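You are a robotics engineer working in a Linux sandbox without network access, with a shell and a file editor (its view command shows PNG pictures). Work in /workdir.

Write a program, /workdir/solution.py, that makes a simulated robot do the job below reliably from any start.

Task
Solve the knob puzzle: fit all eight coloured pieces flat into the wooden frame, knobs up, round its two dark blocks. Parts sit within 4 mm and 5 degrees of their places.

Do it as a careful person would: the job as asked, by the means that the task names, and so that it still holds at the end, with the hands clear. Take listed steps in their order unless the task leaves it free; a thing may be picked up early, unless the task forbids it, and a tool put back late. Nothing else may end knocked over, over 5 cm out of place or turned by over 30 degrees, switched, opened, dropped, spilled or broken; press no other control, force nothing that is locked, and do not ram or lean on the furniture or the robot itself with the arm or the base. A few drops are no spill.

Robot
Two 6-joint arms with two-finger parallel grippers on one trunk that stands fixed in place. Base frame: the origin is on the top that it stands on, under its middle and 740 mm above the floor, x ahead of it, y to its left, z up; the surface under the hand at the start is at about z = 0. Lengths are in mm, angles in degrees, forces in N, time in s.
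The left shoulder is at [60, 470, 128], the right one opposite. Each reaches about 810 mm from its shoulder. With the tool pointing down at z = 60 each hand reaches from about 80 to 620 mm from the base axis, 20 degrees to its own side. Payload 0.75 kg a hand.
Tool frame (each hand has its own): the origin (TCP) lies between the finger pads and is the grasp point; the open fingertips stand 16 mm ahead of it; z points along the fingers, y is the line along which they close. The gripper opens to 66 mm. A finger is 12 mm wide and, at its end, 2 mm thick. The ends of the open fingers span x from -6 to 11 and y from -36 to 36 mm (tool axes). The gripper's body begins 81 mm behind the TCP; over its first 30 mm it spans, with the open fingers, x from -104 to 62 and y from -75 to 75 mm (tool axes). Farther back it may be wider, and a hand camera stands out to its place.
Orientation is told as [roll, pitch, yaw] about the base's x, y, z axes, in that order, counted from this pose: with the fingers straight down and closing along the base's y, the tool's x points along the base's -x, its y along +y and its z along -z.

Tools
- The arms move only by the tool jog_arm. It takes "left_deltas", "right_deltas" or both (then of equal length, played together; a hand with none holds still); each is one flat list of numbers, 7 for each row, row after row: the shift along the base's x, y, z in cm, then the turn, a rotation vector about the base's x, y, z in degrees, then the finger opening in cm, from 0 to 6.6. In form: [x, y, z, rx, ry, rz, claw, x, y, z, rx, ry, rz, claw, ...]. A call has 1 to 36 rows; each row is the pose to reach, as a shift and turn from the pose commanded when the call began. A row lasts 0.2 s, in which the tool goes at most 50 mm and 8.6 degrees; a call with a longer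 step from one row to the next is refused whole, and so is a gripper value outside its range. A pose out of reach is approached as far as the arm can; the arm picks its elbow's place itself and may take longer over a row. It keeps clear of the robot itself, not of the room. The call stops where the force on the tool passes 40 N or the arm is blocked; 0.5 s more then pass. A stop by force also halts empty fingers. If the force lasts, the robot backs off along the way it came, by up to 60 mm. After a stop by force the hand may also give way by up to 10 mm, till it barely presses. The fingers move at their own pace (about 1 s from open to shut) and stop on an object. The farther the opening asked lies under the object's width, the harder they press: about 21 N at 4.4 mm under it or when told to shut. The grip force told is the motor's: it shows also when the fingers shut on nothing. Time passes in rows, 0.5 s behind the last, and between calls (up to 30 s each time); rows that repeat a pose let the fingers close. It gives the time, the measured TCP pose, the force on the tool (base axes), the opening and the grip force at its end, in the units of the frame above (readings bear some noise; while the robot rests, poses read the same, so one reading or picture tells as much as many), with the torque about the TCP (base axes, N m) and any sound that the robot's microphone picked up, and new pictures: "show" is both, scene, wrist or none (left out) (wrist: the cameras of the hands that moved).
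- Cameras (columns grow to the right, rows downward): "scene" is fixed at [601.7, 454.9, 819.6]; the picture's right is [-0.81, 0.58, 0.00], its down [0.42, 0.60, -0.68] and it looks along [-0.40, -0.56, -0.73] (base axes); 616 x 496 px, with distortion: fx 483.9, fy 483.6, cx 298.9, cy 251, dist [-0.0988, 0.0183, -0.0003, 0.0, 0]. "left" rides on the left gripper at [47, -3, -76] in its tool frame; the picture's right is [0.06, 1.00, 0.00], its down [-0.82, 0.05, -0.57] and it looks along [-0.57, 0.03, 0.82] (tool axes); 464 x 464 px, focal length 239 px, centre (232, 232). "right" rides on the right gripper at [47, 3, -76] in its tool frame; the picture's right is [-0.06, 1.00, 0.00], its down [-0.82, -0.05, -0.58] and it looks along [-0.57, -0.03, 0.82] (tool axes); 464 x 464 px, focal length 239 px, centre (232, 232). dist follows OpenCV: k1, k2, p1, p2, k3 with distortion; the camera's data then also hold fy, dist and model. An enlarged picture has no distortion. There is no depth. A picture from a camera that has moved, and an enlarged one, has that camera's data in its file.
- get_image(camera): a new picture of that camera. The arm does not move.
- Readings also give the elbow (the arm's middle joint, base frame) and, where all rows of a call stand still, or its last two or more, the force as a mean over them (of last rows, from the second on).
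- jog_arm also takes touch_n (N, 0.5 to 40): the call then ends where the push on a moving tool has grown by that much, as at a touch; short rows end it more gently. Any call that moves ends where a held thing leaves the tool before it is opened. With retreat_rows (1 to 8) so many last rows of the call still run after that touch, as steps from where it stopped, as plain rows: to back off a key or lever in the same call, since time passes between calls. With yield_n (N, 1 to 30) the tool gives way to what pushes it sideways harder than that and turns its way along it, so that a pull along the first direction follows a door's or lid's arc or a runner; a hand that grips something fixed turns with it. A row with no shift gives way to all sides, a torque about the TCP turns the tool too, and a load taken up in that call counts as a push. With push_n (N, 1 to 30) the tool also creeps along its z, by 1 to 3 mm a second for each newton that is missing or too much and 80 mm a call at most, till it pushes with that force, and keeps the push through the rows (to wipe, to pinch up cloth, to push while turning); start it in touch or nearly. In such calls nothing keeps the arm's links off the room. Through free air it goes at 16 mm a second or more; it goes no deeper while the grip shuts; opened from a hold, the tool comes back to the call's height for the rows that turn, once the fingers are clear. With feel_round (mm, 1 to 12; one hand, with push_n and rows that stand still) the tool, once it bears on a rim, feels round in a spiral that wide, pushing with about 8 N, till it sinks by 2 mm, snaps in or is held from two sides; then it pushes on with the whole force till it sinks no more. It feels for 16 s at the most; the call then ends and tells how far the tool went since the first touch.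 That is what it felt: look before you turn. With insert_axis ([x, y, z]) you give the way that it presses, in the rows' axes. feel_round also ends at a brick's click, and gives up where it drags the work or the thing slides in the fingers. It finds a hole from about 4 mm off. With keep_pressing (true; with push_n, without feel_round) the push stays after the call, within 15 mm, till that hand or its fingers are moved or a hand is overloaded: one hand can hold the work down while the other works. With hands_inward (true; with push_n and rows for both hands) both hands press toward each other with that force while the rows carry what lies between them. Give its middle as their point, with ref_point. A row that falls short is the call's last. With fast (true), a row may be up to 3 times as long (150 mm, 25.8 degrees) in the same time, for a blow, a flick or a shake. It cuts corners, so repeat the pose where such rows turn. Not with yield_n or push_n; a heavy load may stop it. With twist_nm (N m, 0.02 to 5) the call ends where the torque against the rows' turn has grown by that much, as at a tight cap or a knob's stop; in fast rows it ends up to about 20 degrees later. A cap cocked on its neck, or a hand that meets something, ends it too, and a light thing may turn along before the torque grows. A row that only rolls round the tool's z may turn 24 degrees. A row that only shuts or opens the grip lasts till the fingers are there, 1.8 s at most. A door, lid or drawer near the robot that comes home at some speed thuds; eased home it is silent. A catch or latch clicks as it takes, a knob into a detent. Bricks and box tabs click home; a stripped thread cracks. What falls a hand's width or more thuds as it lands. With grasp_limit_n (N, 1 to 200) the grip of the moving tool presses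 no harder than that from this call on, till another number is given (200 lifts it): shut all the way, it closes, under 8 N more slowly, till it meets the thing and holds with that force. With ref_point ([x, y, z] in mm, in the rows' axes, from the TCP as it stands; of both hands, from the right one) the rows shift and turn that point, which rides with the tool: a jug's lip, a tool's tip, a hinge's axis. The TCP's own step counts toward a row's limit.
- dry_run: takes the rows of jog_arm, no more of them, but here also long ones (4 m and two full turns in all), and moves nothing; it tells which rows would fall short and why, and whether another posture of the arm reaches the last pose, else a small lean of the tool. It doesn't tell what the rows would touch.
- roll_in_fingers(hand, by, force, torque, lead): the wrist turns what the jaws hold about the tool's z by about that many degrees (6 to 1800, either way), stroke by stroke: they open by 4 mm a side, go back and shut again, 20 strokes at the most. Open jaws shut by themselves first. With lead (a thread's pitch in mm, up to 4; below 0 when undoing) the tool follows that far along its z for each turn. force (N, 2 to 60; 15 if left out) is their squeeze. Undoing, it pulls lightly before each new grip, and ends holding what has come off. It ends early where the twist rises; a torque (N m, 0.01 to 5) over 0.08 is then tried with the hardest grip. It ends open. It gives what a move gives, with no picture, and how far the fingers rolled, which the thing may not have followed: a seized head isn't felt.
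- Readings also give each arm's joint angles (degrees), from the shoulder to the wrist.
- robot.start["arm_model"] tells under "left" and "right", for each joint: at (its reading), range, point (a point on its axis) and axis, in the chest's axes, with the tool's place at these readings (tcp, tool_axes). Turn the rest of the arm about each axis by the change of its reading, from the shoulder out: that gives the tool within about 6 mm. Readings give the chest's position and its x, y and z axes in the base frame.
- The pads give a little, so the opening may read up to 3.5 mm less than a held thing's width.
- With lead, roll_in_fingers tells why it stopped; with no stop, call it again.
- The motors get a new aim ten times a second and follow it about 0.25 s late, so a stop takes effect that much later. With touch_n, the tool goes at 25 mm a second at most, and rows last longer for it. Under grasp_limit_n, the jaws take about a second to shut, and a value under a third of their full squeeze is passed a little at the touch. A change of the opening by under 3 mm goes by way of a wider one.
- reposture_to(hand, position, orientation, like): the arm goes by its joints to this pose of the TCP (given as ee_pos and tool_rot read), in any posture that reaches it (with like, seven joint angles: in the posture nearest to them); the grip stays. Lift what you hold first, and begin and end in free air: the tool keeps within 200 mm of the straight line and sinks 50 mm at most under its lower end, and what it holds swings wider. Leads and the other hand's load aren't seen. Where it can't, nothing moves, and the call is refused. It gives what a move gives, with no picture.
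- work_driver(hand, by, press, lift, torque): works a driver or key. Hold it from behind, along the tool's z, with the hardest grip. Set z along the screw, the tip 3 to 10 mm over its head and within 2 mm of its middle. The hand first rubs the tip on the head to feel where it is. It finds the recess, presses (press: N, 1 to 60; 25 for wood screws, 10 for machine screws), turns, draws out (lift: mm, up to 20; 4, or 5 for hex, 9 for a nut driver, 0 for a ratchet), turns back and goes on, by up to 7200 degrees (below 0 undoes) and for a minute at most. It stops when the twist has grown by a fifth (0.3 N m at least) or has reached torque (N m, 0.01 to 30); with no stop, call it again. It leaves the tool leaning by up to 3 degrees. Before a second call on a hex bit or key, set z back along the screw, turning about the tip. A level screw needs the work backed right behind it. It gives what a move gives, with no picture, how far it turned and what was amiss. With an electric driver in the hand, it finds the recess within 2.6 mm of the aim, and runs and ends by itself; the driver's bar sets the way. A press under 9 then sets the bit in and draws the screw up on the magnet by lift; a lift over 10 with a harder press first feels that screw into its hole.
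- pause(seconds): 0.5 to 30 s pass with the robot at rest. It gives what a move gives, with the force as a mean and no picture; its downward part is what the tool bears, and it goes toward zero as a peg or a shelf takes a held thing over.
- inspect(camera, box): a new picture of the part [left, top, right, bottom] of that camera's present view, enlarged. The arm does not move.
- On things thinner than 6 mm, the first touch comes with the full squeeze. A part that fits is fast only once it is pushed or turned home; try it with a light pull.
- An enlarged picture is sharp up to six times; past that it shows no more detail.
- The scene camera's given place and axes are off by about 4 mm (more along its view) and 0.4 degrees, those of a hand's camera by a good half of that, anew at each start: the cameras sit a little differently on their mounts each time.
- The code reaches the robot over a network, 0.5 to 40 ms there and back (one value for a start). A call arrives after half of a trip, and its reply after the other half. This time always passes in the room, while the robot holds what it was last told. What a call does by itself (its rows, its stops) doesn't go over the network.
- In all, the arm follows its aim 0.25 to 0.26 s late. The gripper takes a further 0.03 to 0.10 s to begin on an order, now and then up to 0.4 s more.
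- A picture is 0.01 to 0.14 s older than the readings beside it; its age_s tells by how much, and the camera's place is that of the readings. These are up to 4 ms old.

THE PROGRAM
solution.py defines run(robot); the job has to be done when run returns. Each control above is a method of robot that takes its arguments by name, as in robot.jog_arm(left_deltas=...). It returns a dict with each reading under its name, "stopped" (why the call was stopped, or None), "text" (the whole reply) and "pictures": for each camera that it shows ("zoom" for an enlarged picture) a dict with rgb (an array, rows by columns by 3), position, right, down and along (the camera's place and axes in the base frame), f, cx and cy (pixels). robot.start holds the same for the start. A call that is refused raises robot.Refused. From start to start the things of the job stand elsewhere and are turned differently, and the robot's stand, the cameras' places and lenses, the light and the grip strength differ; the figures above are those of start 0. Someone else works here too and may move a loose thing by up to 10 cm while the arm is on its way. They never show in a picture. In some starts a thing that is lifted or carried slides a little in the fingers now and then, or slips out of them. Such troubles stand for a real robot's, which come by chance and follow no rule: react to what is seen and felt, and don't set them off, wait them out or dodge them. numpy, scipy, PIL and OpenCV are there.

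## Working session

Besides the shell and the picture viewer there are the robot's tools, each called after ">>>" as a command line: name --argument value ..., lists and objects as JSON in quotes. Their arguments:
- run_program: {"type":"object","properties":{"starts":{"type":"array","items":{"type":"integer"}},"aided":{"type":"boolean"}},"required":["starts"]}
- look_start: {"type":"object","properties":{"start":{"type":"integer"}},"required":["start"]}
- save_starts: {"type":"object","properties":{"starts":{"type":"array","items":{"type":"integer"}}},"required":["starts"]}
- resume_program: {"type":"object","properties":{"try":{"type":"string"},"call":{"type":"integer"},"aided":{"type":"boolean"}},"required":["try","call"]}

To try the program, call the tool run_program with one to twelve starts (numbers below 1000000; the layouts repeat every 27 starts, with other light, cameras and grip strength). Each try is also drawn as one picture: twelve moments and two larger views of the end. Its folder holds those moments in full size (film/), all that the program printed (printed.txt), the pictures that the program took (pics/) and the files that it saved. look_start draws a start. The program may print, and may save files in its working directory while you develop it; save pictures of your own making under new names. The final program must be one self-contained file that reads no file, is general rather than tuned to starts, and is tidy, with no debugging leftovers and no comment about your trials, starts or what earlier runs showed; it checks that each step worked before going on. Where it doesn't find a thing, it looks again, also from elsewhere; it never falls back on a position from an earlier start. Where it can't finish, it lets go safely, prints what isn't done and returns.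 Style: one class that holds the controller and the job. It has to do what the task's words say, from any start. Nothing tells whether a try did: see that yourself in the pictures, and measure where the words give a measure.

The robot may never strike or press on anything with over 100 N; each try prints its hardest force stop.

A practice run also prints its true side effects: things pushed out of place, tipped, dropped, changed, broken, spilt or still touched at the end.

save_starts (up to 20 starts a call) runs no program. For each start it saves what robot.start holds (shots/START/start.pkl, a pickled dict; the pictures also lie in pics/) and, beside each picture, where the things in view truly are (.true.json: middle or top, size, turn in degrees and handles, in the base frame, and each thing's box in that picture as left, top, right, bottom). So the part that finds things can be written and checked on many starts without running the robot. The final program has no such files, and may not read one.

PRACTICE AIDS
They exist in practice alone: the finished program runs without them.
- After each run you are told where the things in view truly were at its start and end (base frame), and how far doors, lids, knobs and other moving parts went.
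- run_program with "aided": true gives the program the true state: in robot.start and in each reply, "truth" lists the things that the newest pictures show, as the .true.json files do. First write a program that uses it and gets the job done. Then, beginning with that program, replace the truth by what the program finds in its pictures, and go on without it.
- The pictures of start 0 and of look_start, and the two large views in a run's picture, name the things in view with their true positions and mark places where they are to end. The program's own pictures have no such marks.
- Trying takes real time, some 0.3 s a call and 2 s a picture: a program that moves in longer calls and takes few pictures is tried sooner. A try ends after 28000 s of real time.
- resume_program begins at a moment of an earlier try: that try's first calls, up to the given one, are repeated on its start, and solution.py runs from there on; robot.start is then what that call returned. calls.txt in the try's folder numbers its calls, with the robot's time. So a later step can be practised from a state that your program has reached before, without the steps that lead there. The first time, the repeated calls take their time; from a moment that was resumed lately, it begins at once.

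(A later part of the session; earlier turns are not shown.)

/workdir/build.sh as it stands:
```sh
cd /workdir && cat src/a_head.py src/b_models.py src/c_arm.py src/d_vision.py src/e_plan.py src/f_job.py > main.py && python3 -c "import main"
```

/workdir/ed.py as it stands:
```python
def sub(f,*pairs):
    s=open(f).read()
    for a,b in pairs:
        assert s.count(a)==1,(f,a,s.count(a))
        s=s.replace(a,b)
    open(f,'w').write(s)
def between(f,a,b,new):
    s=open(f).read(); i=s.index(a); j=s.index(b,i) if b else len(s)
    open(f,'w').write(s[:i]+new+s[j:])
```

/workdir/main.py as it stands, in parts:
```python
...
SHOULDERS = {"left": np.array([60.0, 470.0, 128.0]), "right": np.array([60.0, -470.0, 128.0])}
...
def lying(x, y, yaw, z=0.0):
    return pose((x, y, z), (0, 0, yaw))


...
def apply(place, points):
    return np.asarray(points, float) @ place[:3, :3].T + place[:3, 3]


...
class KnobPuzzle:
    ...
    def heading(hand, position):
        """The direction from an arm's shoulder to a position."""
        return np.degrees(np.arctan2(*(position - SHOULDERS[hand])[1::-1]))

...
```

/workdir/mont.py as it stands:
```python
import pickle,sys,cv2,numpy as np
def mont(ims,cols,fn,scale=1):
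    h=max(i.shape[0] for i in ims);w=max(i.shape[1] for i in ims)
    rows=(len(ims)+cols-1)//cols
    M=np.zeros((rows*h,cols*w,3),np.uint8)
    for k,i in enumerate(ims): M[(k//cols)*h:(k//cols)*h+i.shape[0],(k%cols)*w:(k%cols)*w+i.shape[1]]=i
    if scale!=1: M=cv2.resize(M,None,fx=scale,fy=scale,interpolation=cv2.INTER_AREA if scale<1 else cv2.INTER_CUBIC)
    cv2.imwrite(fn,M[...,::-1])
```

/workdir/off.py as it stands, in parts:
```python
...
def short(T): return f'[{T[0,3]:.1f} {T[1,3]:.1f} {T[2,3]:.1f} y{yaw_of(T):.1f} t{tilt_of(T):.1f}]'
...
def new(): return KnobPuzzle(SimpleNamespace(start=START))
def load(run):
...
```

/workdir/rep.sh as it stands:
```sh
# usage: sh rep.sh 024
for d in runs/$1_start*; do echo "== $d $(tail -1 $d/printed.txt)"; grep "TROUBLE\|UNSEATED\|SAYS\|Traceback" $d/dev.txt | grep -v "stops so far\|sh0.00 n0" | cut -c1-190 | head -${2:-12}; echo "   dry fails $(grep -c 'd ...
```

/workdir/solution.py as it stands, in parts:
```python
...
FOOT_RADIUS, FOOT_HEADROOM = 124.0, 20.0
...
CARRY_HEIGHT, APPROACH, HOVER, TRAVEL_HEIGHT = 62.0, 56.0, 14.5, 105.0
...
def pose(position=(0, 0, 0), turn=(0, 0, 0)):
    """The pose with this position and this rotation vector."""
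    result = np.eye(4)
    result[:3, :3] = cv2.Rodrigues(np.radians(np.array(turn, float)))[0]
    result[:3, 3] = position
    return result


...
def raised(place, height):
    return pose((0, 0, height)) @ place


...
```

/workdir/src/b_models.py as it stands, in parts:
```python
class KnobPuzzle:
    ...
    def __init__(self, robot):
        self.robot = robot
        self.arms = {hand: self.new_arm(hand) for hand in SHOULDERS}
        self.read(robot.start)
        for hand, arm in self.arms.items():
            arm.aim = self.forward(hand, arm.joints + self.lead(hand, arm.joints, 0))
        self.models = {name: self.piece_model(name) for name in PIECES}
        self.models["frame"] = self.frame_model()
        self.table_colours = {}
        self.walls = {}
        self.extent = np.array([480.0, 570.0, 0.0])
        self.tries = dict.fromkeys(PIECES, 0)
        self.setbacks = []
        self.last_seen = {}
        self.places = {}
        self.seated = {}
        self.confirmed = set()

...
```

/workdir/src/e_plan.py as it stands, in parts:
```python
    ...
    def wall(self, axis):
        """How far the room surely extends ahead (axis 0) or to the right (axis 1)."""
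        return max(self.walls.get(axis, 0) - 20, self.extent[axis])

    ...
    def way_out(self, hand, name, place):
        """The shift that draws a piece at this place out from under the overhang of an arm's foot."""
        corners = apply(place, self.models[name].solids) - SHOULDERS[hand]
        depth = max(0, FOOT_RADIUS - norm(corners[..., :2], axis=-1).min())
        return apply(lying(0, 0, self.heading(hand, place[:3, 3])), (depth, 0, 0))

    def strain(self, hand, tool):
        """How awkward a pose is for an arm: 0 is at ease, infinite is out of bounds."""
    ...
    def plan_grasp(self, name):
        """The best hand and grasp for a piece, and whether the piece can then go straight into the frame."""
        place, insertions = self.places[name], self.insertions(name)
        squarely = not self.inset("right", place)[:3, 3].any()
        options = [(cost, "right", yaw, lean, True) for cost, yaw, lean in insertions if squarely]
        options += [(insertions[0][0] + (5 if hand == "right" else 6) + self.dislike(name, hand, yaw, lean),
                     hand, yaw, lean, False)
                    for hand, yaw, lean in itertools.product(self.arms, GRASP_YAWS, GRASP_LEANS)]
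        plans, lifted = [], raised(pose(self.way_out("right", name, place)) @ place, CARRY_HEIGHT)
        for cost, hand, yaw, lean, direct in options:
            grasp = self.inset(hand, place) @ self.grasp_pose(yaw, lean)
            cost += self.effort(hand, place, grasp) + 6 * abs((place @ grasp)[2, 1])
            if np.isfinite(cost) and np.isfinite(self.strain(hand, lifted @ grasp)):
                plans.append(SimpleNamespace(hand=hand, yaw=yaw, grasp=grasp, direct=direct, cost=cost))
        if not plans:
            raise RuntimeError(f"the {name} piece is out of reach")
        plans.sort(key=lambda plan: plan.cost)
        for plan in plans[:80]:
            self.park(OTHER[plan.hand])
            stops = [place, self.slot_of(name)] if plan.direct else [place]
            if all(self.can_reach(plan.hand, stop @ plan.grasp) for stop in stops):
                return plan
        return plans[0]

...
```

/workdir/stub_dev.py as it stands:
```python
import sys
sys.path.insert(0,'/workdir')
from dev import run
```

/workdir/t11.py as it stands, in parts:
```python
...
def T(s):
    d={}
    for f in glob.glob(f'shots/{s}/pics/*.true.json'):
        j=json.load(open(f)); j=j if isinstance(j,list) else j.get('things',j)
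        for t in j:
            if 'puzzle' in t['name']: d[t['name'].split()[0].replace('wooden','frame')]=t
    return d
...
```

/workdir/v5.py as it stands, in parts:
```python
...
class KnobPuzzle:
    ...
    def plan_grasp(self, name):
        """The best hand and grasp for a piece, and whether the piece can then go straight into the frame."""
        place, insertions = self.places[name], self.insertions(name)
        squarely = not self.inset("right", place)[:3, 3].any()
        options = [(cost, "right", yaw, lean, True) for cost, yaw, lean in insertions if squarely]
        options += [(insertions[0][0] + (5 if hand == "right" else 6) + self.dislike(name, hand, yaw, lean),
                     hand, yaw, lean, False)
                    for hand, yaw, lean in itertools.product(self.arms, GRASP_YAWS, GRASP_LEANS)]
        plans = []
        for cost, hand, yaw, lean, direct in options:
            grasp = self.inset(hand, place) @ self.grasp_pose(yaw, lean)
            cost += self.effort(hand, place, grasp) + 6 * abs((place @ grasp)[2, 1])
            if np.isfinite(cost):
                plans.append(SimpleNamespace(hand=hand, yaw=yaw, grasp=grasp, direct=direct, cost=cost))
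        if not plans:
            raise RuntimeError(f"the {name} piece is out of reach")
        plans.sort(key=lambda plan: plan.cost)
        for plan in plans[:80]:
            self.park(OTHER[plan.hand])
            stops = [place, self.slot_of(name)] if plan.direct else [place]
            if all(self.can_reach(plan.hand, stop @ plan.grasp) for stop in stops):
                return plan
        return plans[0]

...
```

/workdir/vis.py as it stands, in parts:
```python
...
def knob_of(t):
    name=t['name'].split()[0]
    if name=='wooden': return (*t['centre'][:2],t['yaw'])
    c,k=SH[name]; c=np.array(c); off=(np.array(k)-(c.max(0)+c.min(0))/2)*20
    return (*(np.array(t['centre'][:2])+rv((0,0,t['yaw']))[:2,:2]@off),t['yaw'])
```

```bash
cd /workdir && grep -n "def knob_of" -A12 vis.py; cat > t44.py <<'E'
from off import *
from vis import knob_of
import json,glob
p=new()
for s in range(27):
    T={t['name'].split()[0].replace('wooden','frame'):t for f in glob.glob(f'shots/{s}/pics/*.true.json') for t in json.load(open(f))['things'] if 'puzzle' in t['name']}
    P={n:lying(*knob_of(t)) for n,t in T.items() if n!='frame'}
    for n,pl in P.items():
        c=(apply(pl,p.models[n].solids)-SHOULDERS['right'])[...,:2]
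        r=norm(c,axis=-1).min()
        if r<135:
            h=p.heading('right',pl[:3,3]); out=[]
            for d in (h,np.clip(h,0,70)):
                st=3*np.array([np.cos(np.radians(d)),np.sin(np.radians(d))]); sh=np.zeros(2)
                while norm(c+sh,axis=-1).min()<124: sh+=st
                mine=apply(pl,p.models[n].solids).reshape(-1,3)[:,:2]+sh
                gap=min((norm(mine[:,None]-apply(q,p.models[m].solids).reshape(-1,3)[None,:,:2],axis=2).min(),m) for m,q in P.items() if m!=n)
                out.append((round(float(d)),round(norm(sh)),round(gap[0]),gap[1]))
            print(s,n,short(pl),'rmin %.0f knob r %.0f'%(r,norm(pl[:2,3]-SHOULDERS['right'][:2])),out)
E
python3 t44.py
```

```text
187:def knob_of(t):
188-    name=t['name'].split()[0]
189-    if name=='wooden': return (*t['centre'][:2],t['yaw'])
190-    c,k=SH[name]; c=np.array(c); off=(np.array(k)-(c.max(0)+c.min(0))/2)*20
191-    return (*(np.array(t['centre'][:2])+rv((0,0,t['yaw']))[:2,:2]@off),t['yaw'])
5 orange [130.7 -310.0 0.0 y1.0 t0.0] rmin 127 knob r 175 [(66, 0, 48, 'purple'), (66, 0, 48, 'purple')]
14 purple [134.5 -570.5 0.0 y-3.0 t0.0] rmin 98 knob r 125 [(-53, 27, 45, 'orange'), (0, 36, 17, 'orange')]
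17 orange [192.7 -389.0 0.0 y1.0 t0.0] rmin 126 knob r 155 [(31, 0, 135, 'purple'), (31, 0, 135, 'purple')]
21 purple [220.9 -439.5 0.0 y118.0 t0.0] rmin 133 knob r 164 [(11, 0, 62, 'blue'), (11, 0, 62, 'blue')]
23 orange [209.9 -453.9 0.0 y45.0 t0.0] rmin 123 knob r 151 [(6, 3, 60, 'yellow'), (6, 3, 60, 'yellow')]
```

```bash
cd /workdir && cat > e1.py <<'E'
from ed import *
sub('src/e_plan.py',
('''        """The shift that draws a piece at this place out from under the overhang of an arm's foot."""
        corners = apply(place, self.models[name].solids) - SHOULDERS[hand]
        depth = max(0, FOOT_RADIUS - norm(corners[..., :2], axis=-1).min())
        return apply(lying(0, 0, self.heading(hand, place[:3, 3])), (depth, 0, 0))
''','''        """The shift that draws a piece at this place out from under an arm's foot, and not toward the wall."""
        corners = apply(place, self.models[name].solids) - SHOULDERS[hand]
        shift, step = np.zeros(3), apply(lying(0, 0, np.clip(self.heading(hand, place[:3, 3]), 0, 70)), (3, 0, 0))
        while norm((corners + shift)[..., :2], axis=-1).min() < FOOT_RADIUS:
            shift += step
        return shift
'''),
('''        plans, lifted = [], raised(pose(self.way_out("right", name, place)) @ place, CARRY_HEIGHT)
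''','''        plans = []
'''),
('''            if np.isfinite(cost) and np.isfinite(self.strain(hand, lifted @ grasp)):
''','''            if np.isfinite(cost):
'''),
('''        if not plans:
            raise''','''        if not plans:
            self.wall_margin /= 2
            raise'''),
('''self.walls.get(axis, 0) - 20,''','''self.walls.get(axis, 0) - self.wall_margin,'''),
)
sub('src/b_models.py',('''        self.walls = {}
''','''        self.walls = {}
        self.wall_margin = 20.0
'''))
E
python3 e1.py && sh build.sh && cp stub_dev.py solution.py
```

```text
(no output)
```

>>> run_program --starts '[41,257,284,95,122,149,176,203]' --aided true

```text
start 41: the program ran to its end; ended at 901 s after 752 calls; force stops 0; side effects: none; picture: runs/038_start41/film.png
truly, at the start (base frame, mm): wooden puzzle frame middle [403.0, -288.0, 9.0], turned -36.0 degrees; red puzzle piece middle [359.0, -35.0, 16.0], turned -88.0 degrees; blue puzzle piece middle [80.0, -279.0, 16.0], turned 88.0 degrees; yellow puzzle piece middle [328.0, -610.0, 16.0], turned 10.0 degrees; green puzzle piece middle [179.0, -137.0, 16.0], turned -110.0 degrees; orange puzzle piece middle [236.0, -523.0, 16.0], turned 157.0 degrees; pink puzzle piece middle [136.0, 16.0, 16.0], turned -161.0 degrees; purple puzzle piece middle [144.0, -581.0, 16.0], turned -3.0 degrees; white puzzle piece middle [235.0, 6.0, 16.0], turned -39.0 degrees; brown capacitor middle [261.0, 111.0, 29.0], turned -90.0 degrees; green terminal block middle [313.0, 113.0, 20.0], turned -90.0 degrees; yellow fuse middle [261.0, 147.0, 19.0], turned -90.0 degrees; green terminal block middle [313.0, 155.0, 20.0], turned -90.0 degrees; pink parts holder middle [285.0, 155.0,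 8.0], turned -90.0 degrees; blue fuse middle [261.0, 175.0, 19.0], turned -90.0 degrees; green terminal block middle [313.0, 197.0, 20.0], turned -90.0 degrees
truly, at the end (base frame, mm): wooden puzzle frame middle [403.0, -287.0, 9.0], turned -36.0 degrees; red puzzle piece middle [413.0, -342.0, 26.0], turned -36.0 degrees; blue puzzle piece middle [424.0, -276.0, 26.0], turned -36.0 degrees; yellow puzzle piece middle [462.0, -292.0, 26.0], turned -36.0 degrees; green puzzle piece middle [356.0, -301.0, 26.0], turned -36.0 degrees; orange puzzle piece middle [406.0, -251.0, 26.0], turned -36.0 degrees; pink puzzle piece middle [431.0, -318.0, 26.0], turned -36.0 degrees; purple puzzle piece middle [376.0, -241.0, 26.0], turned -36.0 degrees; white puzzle piece middle [383.0, -283.0, 26.0], turned -37.0 degrees; red fuse middle [261.0, 203.0, 19.0], turned -90.0 degrees; green terminal block middle [313.0, 197.0, 20.0], turned -90.0 degrees; purple stepper driver middle [315.0, 549.0, 12.0], turned -180.0 degrees; black relay middle [235.0, 580.0, 18.0], turned -96.0 degrees; blue fuse middle [261.0, 175.0, 19.0], turned -90.0 degrees; control board leaflet middle [514.0, 390.0, 133.0], turned -90.0 degrees; yellow fuse middle [261.0, 147.0, 19.0], turned -90.0 degrees
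All eight pieces are seated.
seated 8 calls 752

start 257: the program ran to its end; ended at 880 s after 663 calls; force stops 0; side effects: none; picture: runs/038_start257/film.png
truly, at the start (base frame, mm): wooden puzzle frame middle [402.0, -288.0, 9.0], turned -36.0 degrees; red puzzle piece middle [359.0, -35.0, 16.0], turned -89.0 degrees; blue puzzle piece middle [80.0, -279.0, 16.0], turned 88.0 degrees; yellow puzzle piece middle [328.0, -610.0, 16.0], turned 10.0 degrees; green puzzle piece middle [179.0, -137.0, 16.0], turned -110.0 degrees; orange puzzle piece middle [236.0, -523.0, 16.0], turned 157.0 degrees; pink puzzle piece middle [136.0, 16.0, 16.0], turned -161.0 degrees; purple puzzle piece middle [144.0, -581.0, 16.0], turned -3.0 degrees; white puzzle piece middle [235.0, 6.0, 16.0], turned -39.0 degrees; control board leaflet middle [514.0, 390.0, 133.0], turned -90.0 degrees; purple stepper driver middle [315.0, 549.0, 12.0], turned -180.0 degrees; purple stepper driver middle [315.0, 607.0, 12.0], turned 95.0 degrees; purple stepper driver middle [315.0, 665.0, 12.0], turned -86.0 degrees; green terminal block middle [313.0, 197.0, 20.0], turned -90.0 degrees; red fuse middle [261.0, 203.0, 19.0], turned -90.0 degrees; blue fuse middle [261.0, 175.0, 19.0], turned -90.0 degrees
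truly, at the end (base frame, mm): wooden puzzle frame middle [403.0, -288.0, 9.0], turned -36.0 degrees; red puzzle piece middle [412.0, -344.0, 26.0], turned -36.0 degrees; blue puzzle piece middle [423.0, -277.0, 26.0], turned -36.0 degrees; yellow puzzle piece middle [462.0, -293.0, 26.0], turned -36.0 degrees; green puzzle piece middle [356.0, -302.0, 26.0], turned -35.0 degrees; orange puzzle piece middle [405.0, -251.0, 26.0], turned -36.0 degrees; pink puzzle piece middle [430.0, -319.0, 26.0], turned -36.0 degrees; purple puzzle piece middle [375.0, -241.0, 26.0], turned -36.0 degrees; white puzzle piece middle [381.0, -283.0, 26.0], turned -36.0 degrees; red fuse middle [261.0, 203.0, 19.0], turned -90.0 degrees; green terminal block middle [313.0, 197.0, 20.0], turned -90.0 degrees; purple stepper driver middle [315.0, 549.0, 12.0], turned -180.0 degrees; blue fuse middle [261.0, 175.0, 19.0], turned -90.0 degrees; control board leaflet middle [514.0, 390.0, 133.0], turned -90.0 degrees; yellow fuse middle [261.0, 147.0, 19.0], turned -90.0 degrees; green terminal block middle [313.0, 155.0, 20.0], turned -90.0 degrees
All eight pieces are seated.
seated 8 calls 663

start 284: the program ran to its end; ended at 824 s after 609 calls; force stops 0; side effects: none; picture: runs/038_start284/film.png
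truly, at the start (base frame, mm): wooden puzzle frame middle [402.0, -288.0, 9.0], turned -36.0 degrees; red puzzle piece middle [359.0, -35.0, 16.0], turned -89.0 degrees; blue puzzle piece middle [80.0, -279.0, 16.0], turned 88.0 degrees; yellow puzzle piece middle [328.0, -610.0, 16.0], turned 10.0 degrees; green puzzle piece middle [179.0, -137.0, 16.0], turned -110.0 degrees; orange puzzle piece middle [236.0, -523.0, 16.0], turned 157.0 degrees; pink puzzle piece middle [136.0, 16.0, 16.0], turned -161.0 degrees; purple puzzle piece middle [144.0, -581.0, 16.0], turned -3.0 degrees; white puzzle piece middle [235.0, 6.0, 16.0], turned -39.0 degrees; control board leaflet middle [514.0, 390.0, 133.0], turned -90.0 degrees; purple stepper driver middle [315.0, 549.0, 12.0], turned -180.0 degrees; purple stepper driver middle [315.0, 607.0, 12.0], turned 95.0 degrees; purple stepper driver middle [315.0, 665.0, 12.0], turned -86.0 degrees; green terminal block middle [313.0, 197.0, 20.0], turned -90.0 degrees; red fuse middle [261.0, 203.0, 19.0], turned -90.0 degrees; blue fuse middle [261.0, 175.0, 19.0], turned -90.0 degrees
truly, at the end (base frame, mm): wooden puzzle frame middle [403.0, -288.0, 9.0], turned -36.0 degrees; red puzzle piece middle [412.0, -344.0, 26.0], turned -36.0 degrees; blue puzzle piece middle [424.0, -277.0, 26.0], turned -36.0 degrees; yellow puzzle piece middle [461.0, -293.0, 26.0], turned -36.0 degrees; green puzzle piece middle [356.0, -302.0, 26.0], turned -36.0 degrees; orange puzzle piece middle [406.0, -252.0, 26.0], turned -36.0 degrees; pink puzzle piece middle [430.0, -319.0, 26.0], turned -36.0 degrees; purple puzzle piece middle [376.0, -243.0, 26.0], turned -36.0 degrees; white puzzle piece middle [382.0, -284.0, 26.0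], turned -36.0 degrees; red fuse middle [261.0, 203.0, 19.0], turned -90.0 degrees; purple stepper driver middle [315.0, 549.0, 12.0], turned -180.0 degrees; blue fuse middle [261.0, 175.0, 19.0], turned -90.0 degrees; control board leaflet middle [514.0, 390.0, 133.0], turned -90.0 degrees; yellow fuse middle [261.0, 147.0, 19.0], turned -90.0 degrees; green terminal block middle [313.0, 155.0, 20.0], turned -90.0 degrees; pink parts holder middle [285.0, 155.0, 8.0], turned -90.0 degrees
All eight pieces are seated.
seated 8 calls 609

start 95: the program ran to its end; ended at 802 s after 624 calls; force stops 0; side effects: none; picture: runs/038_start95/film.png
truly, at the start (base frame, mm): wooden puzzle frame middle [402.0, -288.0, 9.0], turned -36.0 degrees; red puzzle piece middle [359.0, -35.0, 16.0], turned -89.0 degrees; blue puzzle piece middle [80.0, -279.0, 16.0], turned 88.0 degrees; yellow puzzle piece middle [328.0, -610.0, 16.0], turned 10.0 degrees; green puzzle piece middle [179.0, -137.0, 16.0], turned -110.0 degrees; orange puzzle piece middle [236.0, -523.0, 16.0], turned 157.0 degrees; pink puzzle piece middle [136.0, 16.0, 16.0], turned -161.0 degrees; purple puzzle piece middle [144.0, -581.0, 16.0], turned -3.0 degrees; white puzzle piece middle [235.0, 6.0, 16.0], turned -39.0 degrees; control board leaflet middle [514.0, 390.0, 133.0], turned -90.0 degrees; purple stepper driver middle [315.0, 549.0, 12.0], turned -180.0 degrees; purple stepper driver middle [315.0, 607.0, 12.0], turned 95.0 degrees; black relay middle [235.0, 580.0, 18.0], turned -96.0 degrees; purple stepper driver middle [315.0, 665.0, 12.0], turned -86.0 degrees; black relay middle [235.0, 655.0, 18.0], turned 2.0 degrees; blue processor module middle [163.0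, 615.0, 10.0], turned -2.0 degrees
truly, at the end (base frame, mm): wooden puzzle frame middle [403.0, -288.0, 9.0], turned -36.0 degrees; red puzzle piece middle [412.0, -344.0, 26.0], turned -36.0 degrees; blue puzzle piece middle [423.0, -277.0, 26.0], turned -36.0 degrees; yellow puzzle piece middle [461.0, -293.0, 26.0], turned -37.0 degrees; green puzzle piece middle [355.0, -302.0, 26.0], turned -36.0 degrees; orange puzzle piece middle [405.0, -251.0, 26.0], turned -36.0 degrees; pink puzzle piece middle [429.0, -320.0, 26.0], turned -36.0 degrees; purple puzzle piece middle [375.0, -242.0, 26.0], turned -36.0 degrees; white puzzle piece middle [382.0, -283.0, 26.0], turned -36.0 degrees; red fuse middle [261.0, 203.0, 19.0], turned -90.0 degrees; green terminal block middle [313.0, 197.0, 20.0], turned -90.0 degrees; purple stepper driver middle [315.0, 549.0, 12.0], turned -180.0 degrees; black relay middle [235.0, 580.0, 18.0], turned -96.0 degrees; blue fuse middle [261.0, 175.0, 19.0], turned -90.0 degrees; control board leaflet middle [514.0, 390.0, 133.0], turned -90.0 degrees; yellow fuse middle [261.0, 147.0, 19.0], turned -90.0 degrees
All eight pieces are seated.
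seated 8 calls 624

start 122: the program ran to its end; ended at 840 s after 635 calls; force stops 0; side effects: none; picture: runs/038_start122/film.png
truly, at the start (base frame, mm): wooden puzzle frame middle [403.0, -288.0, 9.0], turned -36.0 degrees; red puzzle piece middle [359.0, -35.0, 16.0], turned -88.0 degrees; blue puzzle piece middle [80.0, -279.0, 16.0], turned 88.0 degrees; yellow puzzle piece middle [328.0, -610.0, 16.0], turned 10.0 degrees; green puzzle piece middle [179.0, -137.0, 16.0], turned -110.0 degrees; orange puzzle piece middle [236.0, -523.0, 16.0], turned 157.0 degrees; pink puzzle piece middle [136.0, 16.0, 16.0], turned -161.0 degrees; purple puzzle piece middle [144.0, -581.0, 16.0], turned -3.0 degrees; white puzzle piece middle [235.0, 6.0, 16.0], turned -39.0 degrees; control board leaflet middle [514.0, 390.0, 133.0], turned -90.0 degrees; purple stepper driver middle [315.0, 549.0, 12.0], turned -180.0 degrees; purple stepper driver middle [315.0, 607.0, 12.0], turned 95.0 degrees; purple stepper driver middle [315.0, 665.0, 12.0], turned -86.0 degrees; green terminal block middle [313.0, 197.0, 20.0], turned -90.0 degrees; red fuse middle [261.0, 203.0, 19.0], turned -90.0 degrees; blue fuse middle [261.0, 175.0, 19.0], turned -90.0 degrees
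truly, at the end (base frame, mm): wooden puzzle frame middle [403.0, -287.0, 9.0], turned -36.0 degrees; red puzzle piece middle [412.0, -344.0, 26.0], turned -36.0 degrees; blue puzzle piece middle [424.0, -277.0, 26.0], turned -36.0 degrees; yellow puzzle piece middle [462.0, -293.0, 26.0], turned -36.0 degrees; green puzzle piece middle [355.0, -302.0, 26.0], turned -35.0 degrees; orange puzzle piece middle [406.0, -251.0, 26.0], turned -36.0 degrees; pink puzzle piece middle [430.0, -320.0, 26.0], turned -37.0 degrees; purple puzzle piece middle [375.0, -242.0, 26.0], turned -36.0 degrees; white puzzle piece middle [382.0, -284.0, 26.0], turned -36.0 degrees; red fuse middle [261.0, 203.0, 19.0], turned -90.0 degrees; green terminal block middle [313.0, 197.0, 20.0], turned -90.0 degrees; purple stepper driver middle [315.0, 549.0, 12.0], turned -180.0 degrees; blue fuse middle [261.0, 175.0, 19.0], turned -90.0 degrees; control board leaflet middle [514.0, 390.0, 133.0], turned -90.0 degrees; yellow fuse middle [261.0, 147.0, 19.0], turned -90.0 degrees; green terminal block middle [313.0, 155.0, 20.0], turned -90.0 degrees
All eight pieces are seated.
seated 8 calls 635

start 149: the program ran to its end; ended at 806 s after 613 calls; force stops 0; side effects: none; picture: runs/038_start149/film.png
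truly, at the start (base frame, mm): wooden puzzle frame middle [403.0, -288.0, 9.0], turned -36.0 degrees; red puzzle piece middle [359.0, -35.0, 16.0], turned -88.0 degrees; blue puzzle piece middle [80.0, -279.0, 16.0], turned 88.0 degrees; yellow puzzle piece middle [328.0, -610.0, 16.0], turned 10.0 degrees; green puzzle piece middle [179.0, -137.0, 16.0], turned -110.0 degrees; orange puzzle piece middle [236.0, -523.0, 16.0], turned 157.0 degrees; pink puzzle piece middle [136.0, 16.0, 16.0], turned -161.0 degrees; purple puzzle piece middle [144.0, -581.0, 16.0], turned -3.0 degrees; white puzzle piece middle [235.0, 6.0, 16.0], turned -39.0 degrees; control board leaflet middle [514.0, 390.0, 133.0], turned -90.0 degrees; purple stepper driver middle [315.0, 549.0, 12.0], turned -180.0 degrees; purple stepper driver middle [315.0, 607.0, 12.0], turned 95.0 degrees; purple stepper driver middle [315.0, 665.0, 12.0], turned -86.0 degrees; green terminal block middle [313.0, 197.0, 20.0], turned -90.0 degrees; blue fuse middle [261.0, 175.0, 19.0], turned -90.0 degrees; green terminal block middle [313.0, 155.0, 20.0], turned -90.0 degrees
truly, at the end (base frame, mm): wooden puzzle frame middle [403.0, -288.0, 9.0], turned -36.0 degrees; red puzzle piece middle [412.0, -344.0, 26.0], turned -36.0 degrees; blue puzzle piece middle [423.0, -278.0, 26.0], turned -36.0 degrees; yellow puzzle piece middle [462.0, -293.0, 26.0], turned -36.0 degrees; green puzzle piece middle [356.0, -302.0, 26.0], turned -35.0 degrees; orange puzzle piece middle [406.0, -252.0, 26.0], turned -36.0 degrees; pink puzzle piece middle [430.0, -320.0, 26.0], turned -35.0 degrees; purple puzzle piece middle [375.0, -243.0, 26.0], turned -36.0 degrees; white puzzle piece middle [382.0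, -285.0, 26.0], turned -36.0 degrees; red fuse middle [261.0, 203.0, 19.0], turned -90.0 degrees; green terminal block middle [313.0, 197.0, 20.0], turned -90.0 degrees; purple stepper driver middle [315.0, 549.0, 12.0], turned -180.0 degrees; blue fuse middle [261.0, 175.0, 19.0], turned -90.0 degrees; control board leaflet middle [514.0, 390.0, 133.0], turned -90.0 degrees; yellow fuse middle [261.0, 147.0, 19.0], turned -90.0 degrees; green terminal block middle [313.0, 155.0, 20.0], turned -90.0 degrees
All eight pieces are seated.
seated 8 calls 613

start 176: the program ran to its end; ended at 738 s after 560 calls; force stops 0; side effects: none; picture: runs/038_start176/film.png
truly, at the start (base frame, mm): wooden puzzle frame middle [402.0, -288.0, 9.0], turned -36.0 degrees; red puzzle piece middle [359.0, -35.0, 16.0], turned -89.0 degrees; blue puzzle piece middle [80.0, -279.0, 16.0], turned 88.0 degrees; yellow puzzle piece middle [328.0, -610.0, 16.0], turned 10.0 degrees; green puzzle piece middle [179.0, -137.0, 16.0], turned -110.0 degrees; orange puzzle piece middle [236.0, -523.0, 16.0], turned 157.0 degrees; pink puzzle piece middle [136.0, 16.0, 16.0], turned -161.0 degrees; purple puzzle piece middle [144.0, -581.0, 16.0], turned -3.0 degrees; white puzzle piece middle [235.0, 6.0, 16.0], turned -39.0 degrees; control board leaflet middle [514.0, 390.0, 133.0], turned -90.0 degrees; purple stepper driver middle [315.0, 549.0, 12.0], turned -180.0 degrees; purple stepper driver middle [315.0, 607.0, 12.0], turned 95.0 degrees; purple stepper driver middle [315.0, 665.0, 12.0], turned -86.0 degrees; green terminal block middle [313.0, 197.0, 20.0], turned -90.0 degrees; green terminal block middle [313.0, 155.0, 20.0], turned -90.0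 degrees; pink parts holder middle [285.0, 155.0, 8.0], turned -90.0 degrees
truly, at the end (base frame, mm): wooden puzzle frame middle [403.0, -288.0, 9.0], turned -36.0 degrees; red puzzle piece middle [412.0, -344.0, 26.0], turned -36.0 degrees; blue puzzle piece middle [423.0, -277.0, 26.0], turned -36.0 degrees; yellow puzzle piece middle [461.0, -293.0, 26.0], turned -36.0 degrees; green puzzle piece middle [355.0, -302.0, 26.0], turned -35.0 degrees; orange puzzle piece middle [405.0, -252.0, 26.0], turned -36.0 degrees; pink puzzle piece middle [429.0, -320.0, 26.0], turned -36.0 degrees; purple puzzle piece middle [375.0, -242.0, 26.0], turned -35.0 degrees; white puzzle piece middle [382.0, -284.0, 26.0], turned -36.0 degrees; red fuse middle [261.0, 203.0, 19.0], turned -90.0 degrees; green terminal block middle [313.0, 197.0, 20.0], turned -90.0 degrees; purple stepper driver middle [315.0, 549.0, 12.0], turned -180.0 degrees; blue fuse middle [261.0, 175.0, 19.0], turned -90.0 degrees; control board leaflet middle [514.0, 390.0, 133.0], turned -90.0 degrees; pink parts holder middle [285.0, 155.0, 8.0], turned -90.0 degrees; purple stepper driver middle [315.0, 607.0, 12.0], turned 95.0 degrees
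All eight pieces are seated.
seated 8 calls 560

start 203: the program ran to its end; ended at 1757 s after 1794 calls; force stops 0; side effects: none; picture: runs/038_start203/film.png
truly, at the start (base frame, mm): wooden puzzle frame middle [403.0, -288.0, 9.0], turned -36.0 degrees; red puzzle piece middle [359.0, -35.0, 16.0], turned -88.0 degrees; blue puzzle piece middle [80.0, -279.0, 16.0], turned 88.0 degrees; yellow puzzle piece middle [328.0, -610.0, 16.0], turned 10.0 degrees; green puzzle piece middle [179.0, -137.0, 16.0], turned -110.0 degrees; orange puzzle piece middle [236.0, -523.0, 16.0], turned 157.0 degrees; pink puzzle piece middle [136.0, 16.0, 16.0], turned -161.0 degrees; purple puzzle piece middle [144.0, -581.0, 16.0], turned -3.0 degrees; white puzzle piece middle [235.0, 6.0, 16.0], turned -39.0 degrees; control board leaflet middle [514.0, 390.0, 133.0], turned -90.0 degrees; purple stepper driver middle [315.0, 549.0, 12.0], turned -180.0 degrees; purple stepper driver middle [315.0, 607.0, 12.0], turned 95.0 degrees; purple stepper driver middle [315.0, 665.0, 12.0], turned -86.0 degrees; pink parts holder middle [285.0, 155.0, 8.0], turned -90.0 degrees; green terminal block middle [313.0, 113.0, 20.0], turned -90.0 degrees; brown capacitor middle [261.0, 111.0, 29.0], turned -90.0 degrees
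truly, at the end (base frame, mm): wooden puzzle frame middle [403.0, -288.0, 9.0], turned -36.0 degrees; red puzzle piece middle [412.0, -344.0, 26.0], turned -36.0 degrees; blue puzzle piece middle [424.0, -277.0, 26.0], turned -36.0 degrees; yellow puzzle piece middle [462.0, -292.0, 26.0], turned -36.0 degrees; green puzzle piece middle [355.0, -303.0, 26.0], turned -36.0 degrees; orange puzzle piece middle [405.0, -251.0, 26.0], turned -36.0 degrees; pink puzzle piece middle [429.0, -320.0, 26.0], turned -36.0 degrees; purple puzzle piece middle [375.0, -242.0, 26.0], turned -36.0 degrees; white puzzle piece middle [381.0, -285.0, 26.0], turned -36.0 degrees; red fuse middle [261.0, 203.0, 19.0], turned -90.0 degrees; green terminal block middle [313.0, 197.0, 20.0], turned -90.0 degrees; blue fuse middle [261.0, 175.0, 19.0], turned -90.0 degrees; control board leaflet middle [514.0, 390.0, 133.0], turned -90.0 degrees; yellow fuse middle [261.0, 147.0, 19.0], turned -90.0 degrees; green terminal block middle [313.0, 155.0, 20.0], turned -90.0 degrees; pink parts holder middle [285.0, 155.0, 8.0], turned -90.0 degrees
All eight pieces are seated.
seated 8 calls 1794
```

```bash
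cd /workdir && cp main.py solution.py && cp main.py v6.py && sh rep.sh 038 25
```

```text
== runs/038_start122 seated 8 calls 635
 385 SAYS right hand out of reach, approached as far as the arm can: row 6 (row 6: joint 6 at its end (1 is at the shoulder); short by 7.0 mm and 1.0 degrees)
 385 TROUBLE RuntimeError('the right arm was stopped: out of reach')
 391 TROUBLE in recover RuntimeError('the right hand has no free route')
 392 SAYS right hand out of reach, approached as far as the arm can: row 1 (row 1: joint 6 at its end (1 is at the shoulder); short by 8.0 mm and 2.0 degrees)
 392 TROUBLE in recover RuntimeError('the right arm was stopped: out of reach')
 393 SAYS right hand out of reach, approached as far as the arm can: row 1 (row 1: joint 6 at its end (1 is at the shoulder); short by 5.0 mm and 1.0 degrees)
 393 TROUBLE in recover RuntimeError('the right arm was stopped: out of reach')
 394 SAYS right hand out of reach, approached as far as the arm can: row 1 (row 1: joint 6 at its end (1 is at the shoulder); short by 5.0 mm and 1.0 degrees)
 394 TROUBLE in recover RuntimeError('the right arm was stopped: out of reach')
 397 SAYS right hand out of reach, approached as far as the arm can: row 1 (row 1: joint 6 at its end (1 is at the shoulder); short by 3.0 mm and 1.0 degrees)
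 397 TROUBLE in recover RuntimeError('the right arm was stopped: out of reach')
   dry fails 14, lowers 10, spots 0
== runs/038_start149 seated 8 calls 613
 370 SAYS right hand out of reach, approached as far as the arm can: row 6 (row 6: joint 6 at its end (1 is at the shoulder); short by 6.0 mm and 0.0 degrees)
 370 TROUBLE RuntimeError('the right arm was stopped: out of reach')
 376 TROUBLE in recover RuntimeError('the right hand has no free route')
 377 SAYS right hand out of reach, approached as far as the arm can: row 1 (row 1: joint 6 at its end (1 is at the shoulder); short by 7.0 mm and 1.0 degrees)
 377 TROUBLE in recover RuntimeError('the right arm was stopped: out of reach')
 379 SAYS right hand out of reach, approached as far as the arm can: row 1 (row 1: joint 6 at its end (1 is at the shoulder); short by 4.0 mm and 1.0 degrees)
 379 TROUBLE in recover RuntimeError('the right arm was stopped: out of reach')
   dry fails 13, lowers 10, spots 0
== runs/038_start176 seated 8 calls 560
   dry fails 3, lowers 9, spots 1
== runs/038_start203 seated 8 calls 1794
 738 TROUBLE RuntimeError('the right hand has no free route')
1153 SAYS right hand out of reach, approached as far as the arm can: row 23 (row 23: the arm would meet the robot's body; short by 3.0 mm and 3.0 degrees)
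1153 TROUBLE RuntimeError('the right arm was stopped: out of reach')
1349 TROUBLE RuntimeError('the right hand has no free route')
1622 TROUBLE RuntimeError('the right hand has no free route')
   dry fails 740, lowers 9, spots 1
== runs/038_start257 seated 8 calls 663
 109 TROUBLE RuntimeError('the pink piece was lost from sight')
   dry fails 35, lowers 9, spots 1
== runs/038_start284 seated 8 calls 609
 375 SAYS right hand out of reach, approached as far as the arm can: row 5 (row 5: joint 6 at its end (1 is at the shoulder); short by 8.0 mm and 0.0 degrees)
 375 TROUBLE RuntimeError('the right arm was stopped: out of reach')
 381 TROUBLE in recover RuntimeError('the right hand has no free route')
 382 SAYS right hand out of reach, approached as far as the arm can: row 1 (row 1: joint 6 at its end (1 is at the shoulder); short by 6.0 mm and 1.0 degrees)
 382 TROUBLE in recover RuntimeError('the right arm was stopped: out of reach')
   dry fails 10, lowers 9, spots 0
== runs/038_start41 seated 8 calls 752
 113 TROUBLE RuntimeError('the red piece was lost from sight')
   dry fails 6, lowers 10, spots 1
== runs/038_start95 seated 8 calls 624
   dry fails 28, lowers 9, spots 1
```

```bash
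cd /workdir && for s in 122 149 176 203 257 284 41 95; do echo == $s; grep "PLAN purple\|TROUBLE Run\|OVERVIEW" runs/038_start$s/dev.txt | grep -v "OVERVIEW.*seated [1-9]" | cut -c1-130 | uniq | head -30; done
```

```text
== 122
  30 OVERVIEW [400.6 -285.9 1.3 y-36.5 t0.0] [-2.   0.8 -0. ] -1.2 [ 50.4   0.3 -75.5] {0: 646, 1: 698} seated 0 bias [-0.04, 0.07
 355 PLAN purple right 144 lean -15 False 16.2 cpu5
 367 PLAN purple right 144 lean -22 False 16.3 cpu5
 385 TROUBLE RuntimeError('the right arm was stopped: out of reach')
 571 PLAN purple right 336 lean 0 True 6.2 cpu7
== 149
  30 OVERVIEW [400.9 -285.9 1.6 y-36.1 t0.0] [-1.9  0.9  0. ] -1.6 [ 45.8   3.5 -74.1] {0: 650, 1: 696} seated 0 bias [0.03, 0.08,
 340 PLAN purple right 144 lean -15 False 15.2 cpu5
 351 PLAN purple right 144 lean -22 False 16.6 cpu5
 370 TROUBLE RuntimeError('the right arm was stopped: out of reach')
 543 PLAN purple right 336 lean 0 True 5.1 cpu7
== 176
  30 OVERVIEW [400.5 -286.1 1.9 y-36.3 t0.0] [-1.6  1.  -0. ] -1.3 [ 43.9   4.8 -71.1] {0: 640, 1: 700} seated 0 bias [-0.01, -0.0
 344 PLAN purple right 108 lean -15 False 16.5 cpu5
 379 PLAN purple right 108 lean 0 True 0.6 cpu6
== 203
  39 OVERVIEW [400.5 -286.1 1.6 y-37.0 t0.0] [-1.7  0.9 -0. ] -0.5 [ 43.4   3.5 -74.6] {0: 640, 1: 686} seated 0 bias [-0.07, -0.0
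 400 PLAN purple right 144 lean -22 False 18.0 cpu5
 429 PLAN purple right 336 lean 0 False 18.0 cpu5
 458 PLAN purple right 108 lean 0 False 18.1 cpu5
 478 PLAN purple right 108 lean -15 False 21.5 cpu4
 505 PLAN purple right 336 lean 0 False 19.4 cpu4
 535 PLAN purple right 108 lean -15 False 23.0 cpu4
 703 PLAN purple right 156 lean -15 False 21.7 cpu5
 732 PLAN purple right 108 lean -15 False 24.7 cpu5
 738 TROUBLE RuntimeError('the right hand has no free route')
 779 PLAN purple right 336 lean 8 False 22.9 cpu5
 807 PLAN purple right 108 lean -15 False 26.0 cpu4
 835 PLAN purple right 156 lean -8 False 21.0 cpu4
 866 PLAN purple right 144 lean -15 False 29.0 cpu4
 895 PLAN purple right 336 lean 0 False 22.5 cpu4
 924 PLAN purple right 108 lean -15 False 28.9 cpu4
 966 PLAN purple right 336 lean 8 False 25.2 cpu3
 995 PLAN purple right 108 lean -15 False 30.6 cpu4
1022 PLAN purple right 192 lean -42 False 24.0 cpu4
1045 PLAN purple right 336 lean 8 False 25.9 cpu4
1072 PLAN purple right 108 lean -15 False 32.0 cpu3
1101 PLAN purple right 192 lean -42 False 25.5 cpu3
1147 PLAN purple right 336 lean 8 False 28.7 cpu3
1153 TROUBLE RuntimeError('the right arm was stopped: out of reach')
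1198 PLAN purple right 156 lean -15 False 29.3 cpu3
1228 PLAN purple right 336 lean 0 False 28.4 cpu3
1258 PLAN purple right 108 lean -15 False 33.4 cpu3
1287 PLAN purple right 24 lean 42 False 21.4 cpu3
1312 PLAN purple right 156 lean -8 False 29.4 cpu3
1343 PLAN purple right 108 lean -15 False 35.3 cpu3
== 257
  30 OVERVIEW [400.9 -285.9 1.6 y-36.1 t0.0] [-1.7  1.   0. ] -1.6 [ 46.2   3.4 -74.2] {0: 650, 1: 706} seated 0 bias [-0.03, 0.18
 109 TROUBLE RuntimeError('the pink piece was lost from sight')
 323 PLAN purple right 144 lean -15 False 14.6 cpu4
 338 PLAN purple right 144 lean -22 False 15.2 cpu4
 371 PLAN purple right 108 lean -15 False 18.7 cpu4
 407 PLAN purple right 192 lean 0 True 0.7 cpu4
== 284
  30 OVERVIEW [400.6 -286.1 1.5 y-36.2 t0.0] [-1.8  1.   0. ] -1.5 [ 46.8   4.7 -74.8] {0: 650, 1: 716} seated 0 bias [-0.01, 0.03
 344 PLAN purple right 144 lean -15 False 13.3 cpu5
 357 PLAN purple right 144 lean -22 False 14.2 cpu5
 375 TROUBLE RuntimeError('the right arm was stopped: out of reach')
 550 PLAN purple right 348 lean 0 True 2.7 cpu7
== 41
  33 OVERVIEW [399.8 -286.4 1.9 y-37.5 t0.0] [-1.7  0.9  0. ] 0.0 [ 47.1   2.4 -76.1] {0: 644, 1: 694} seated 0 bias [0.0, 0.13, -
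 113 TROUBLE RuntimeError('the red piece was lost from sight')
 145 OVERVIEW [400.1 -286.3 1.8 y-37.5 t0.0] [-1.8  0.9 -0. ] 0.0 [ 47.1   2.5 -76.1] {0: 644, 1: 694} seated 0 bias [0.03, 0.1, -
 467 PLAN purple right 108 lean -15 False 17.9 cpu4
 501 PLAN purple right 108 lean 0 True 0.7 cpu5
== 95
  33 OVERVIEW [400.9 -286.5 1.2 y-36.6 t0.0] [-2.1  0.9 -0. ] -1.4 [ 43.9   3.7 -69.3] {0: 662, 1: 708} seated 0 bias [0.0, -0.06,
 359 PLAN purple right 336 lean 15 False 12.1 cpu5
 367 PLAN purple right 144 lean -15 False 14.2 cpu5
 377 PLAN purple right 144 lean -22 False 14.9 cpu4
 406 PLAN purple right 108 lean -15 False 18.4 cpu4
 442 PLAN purple right 192 lean 0 True 0.7 cpu5
```

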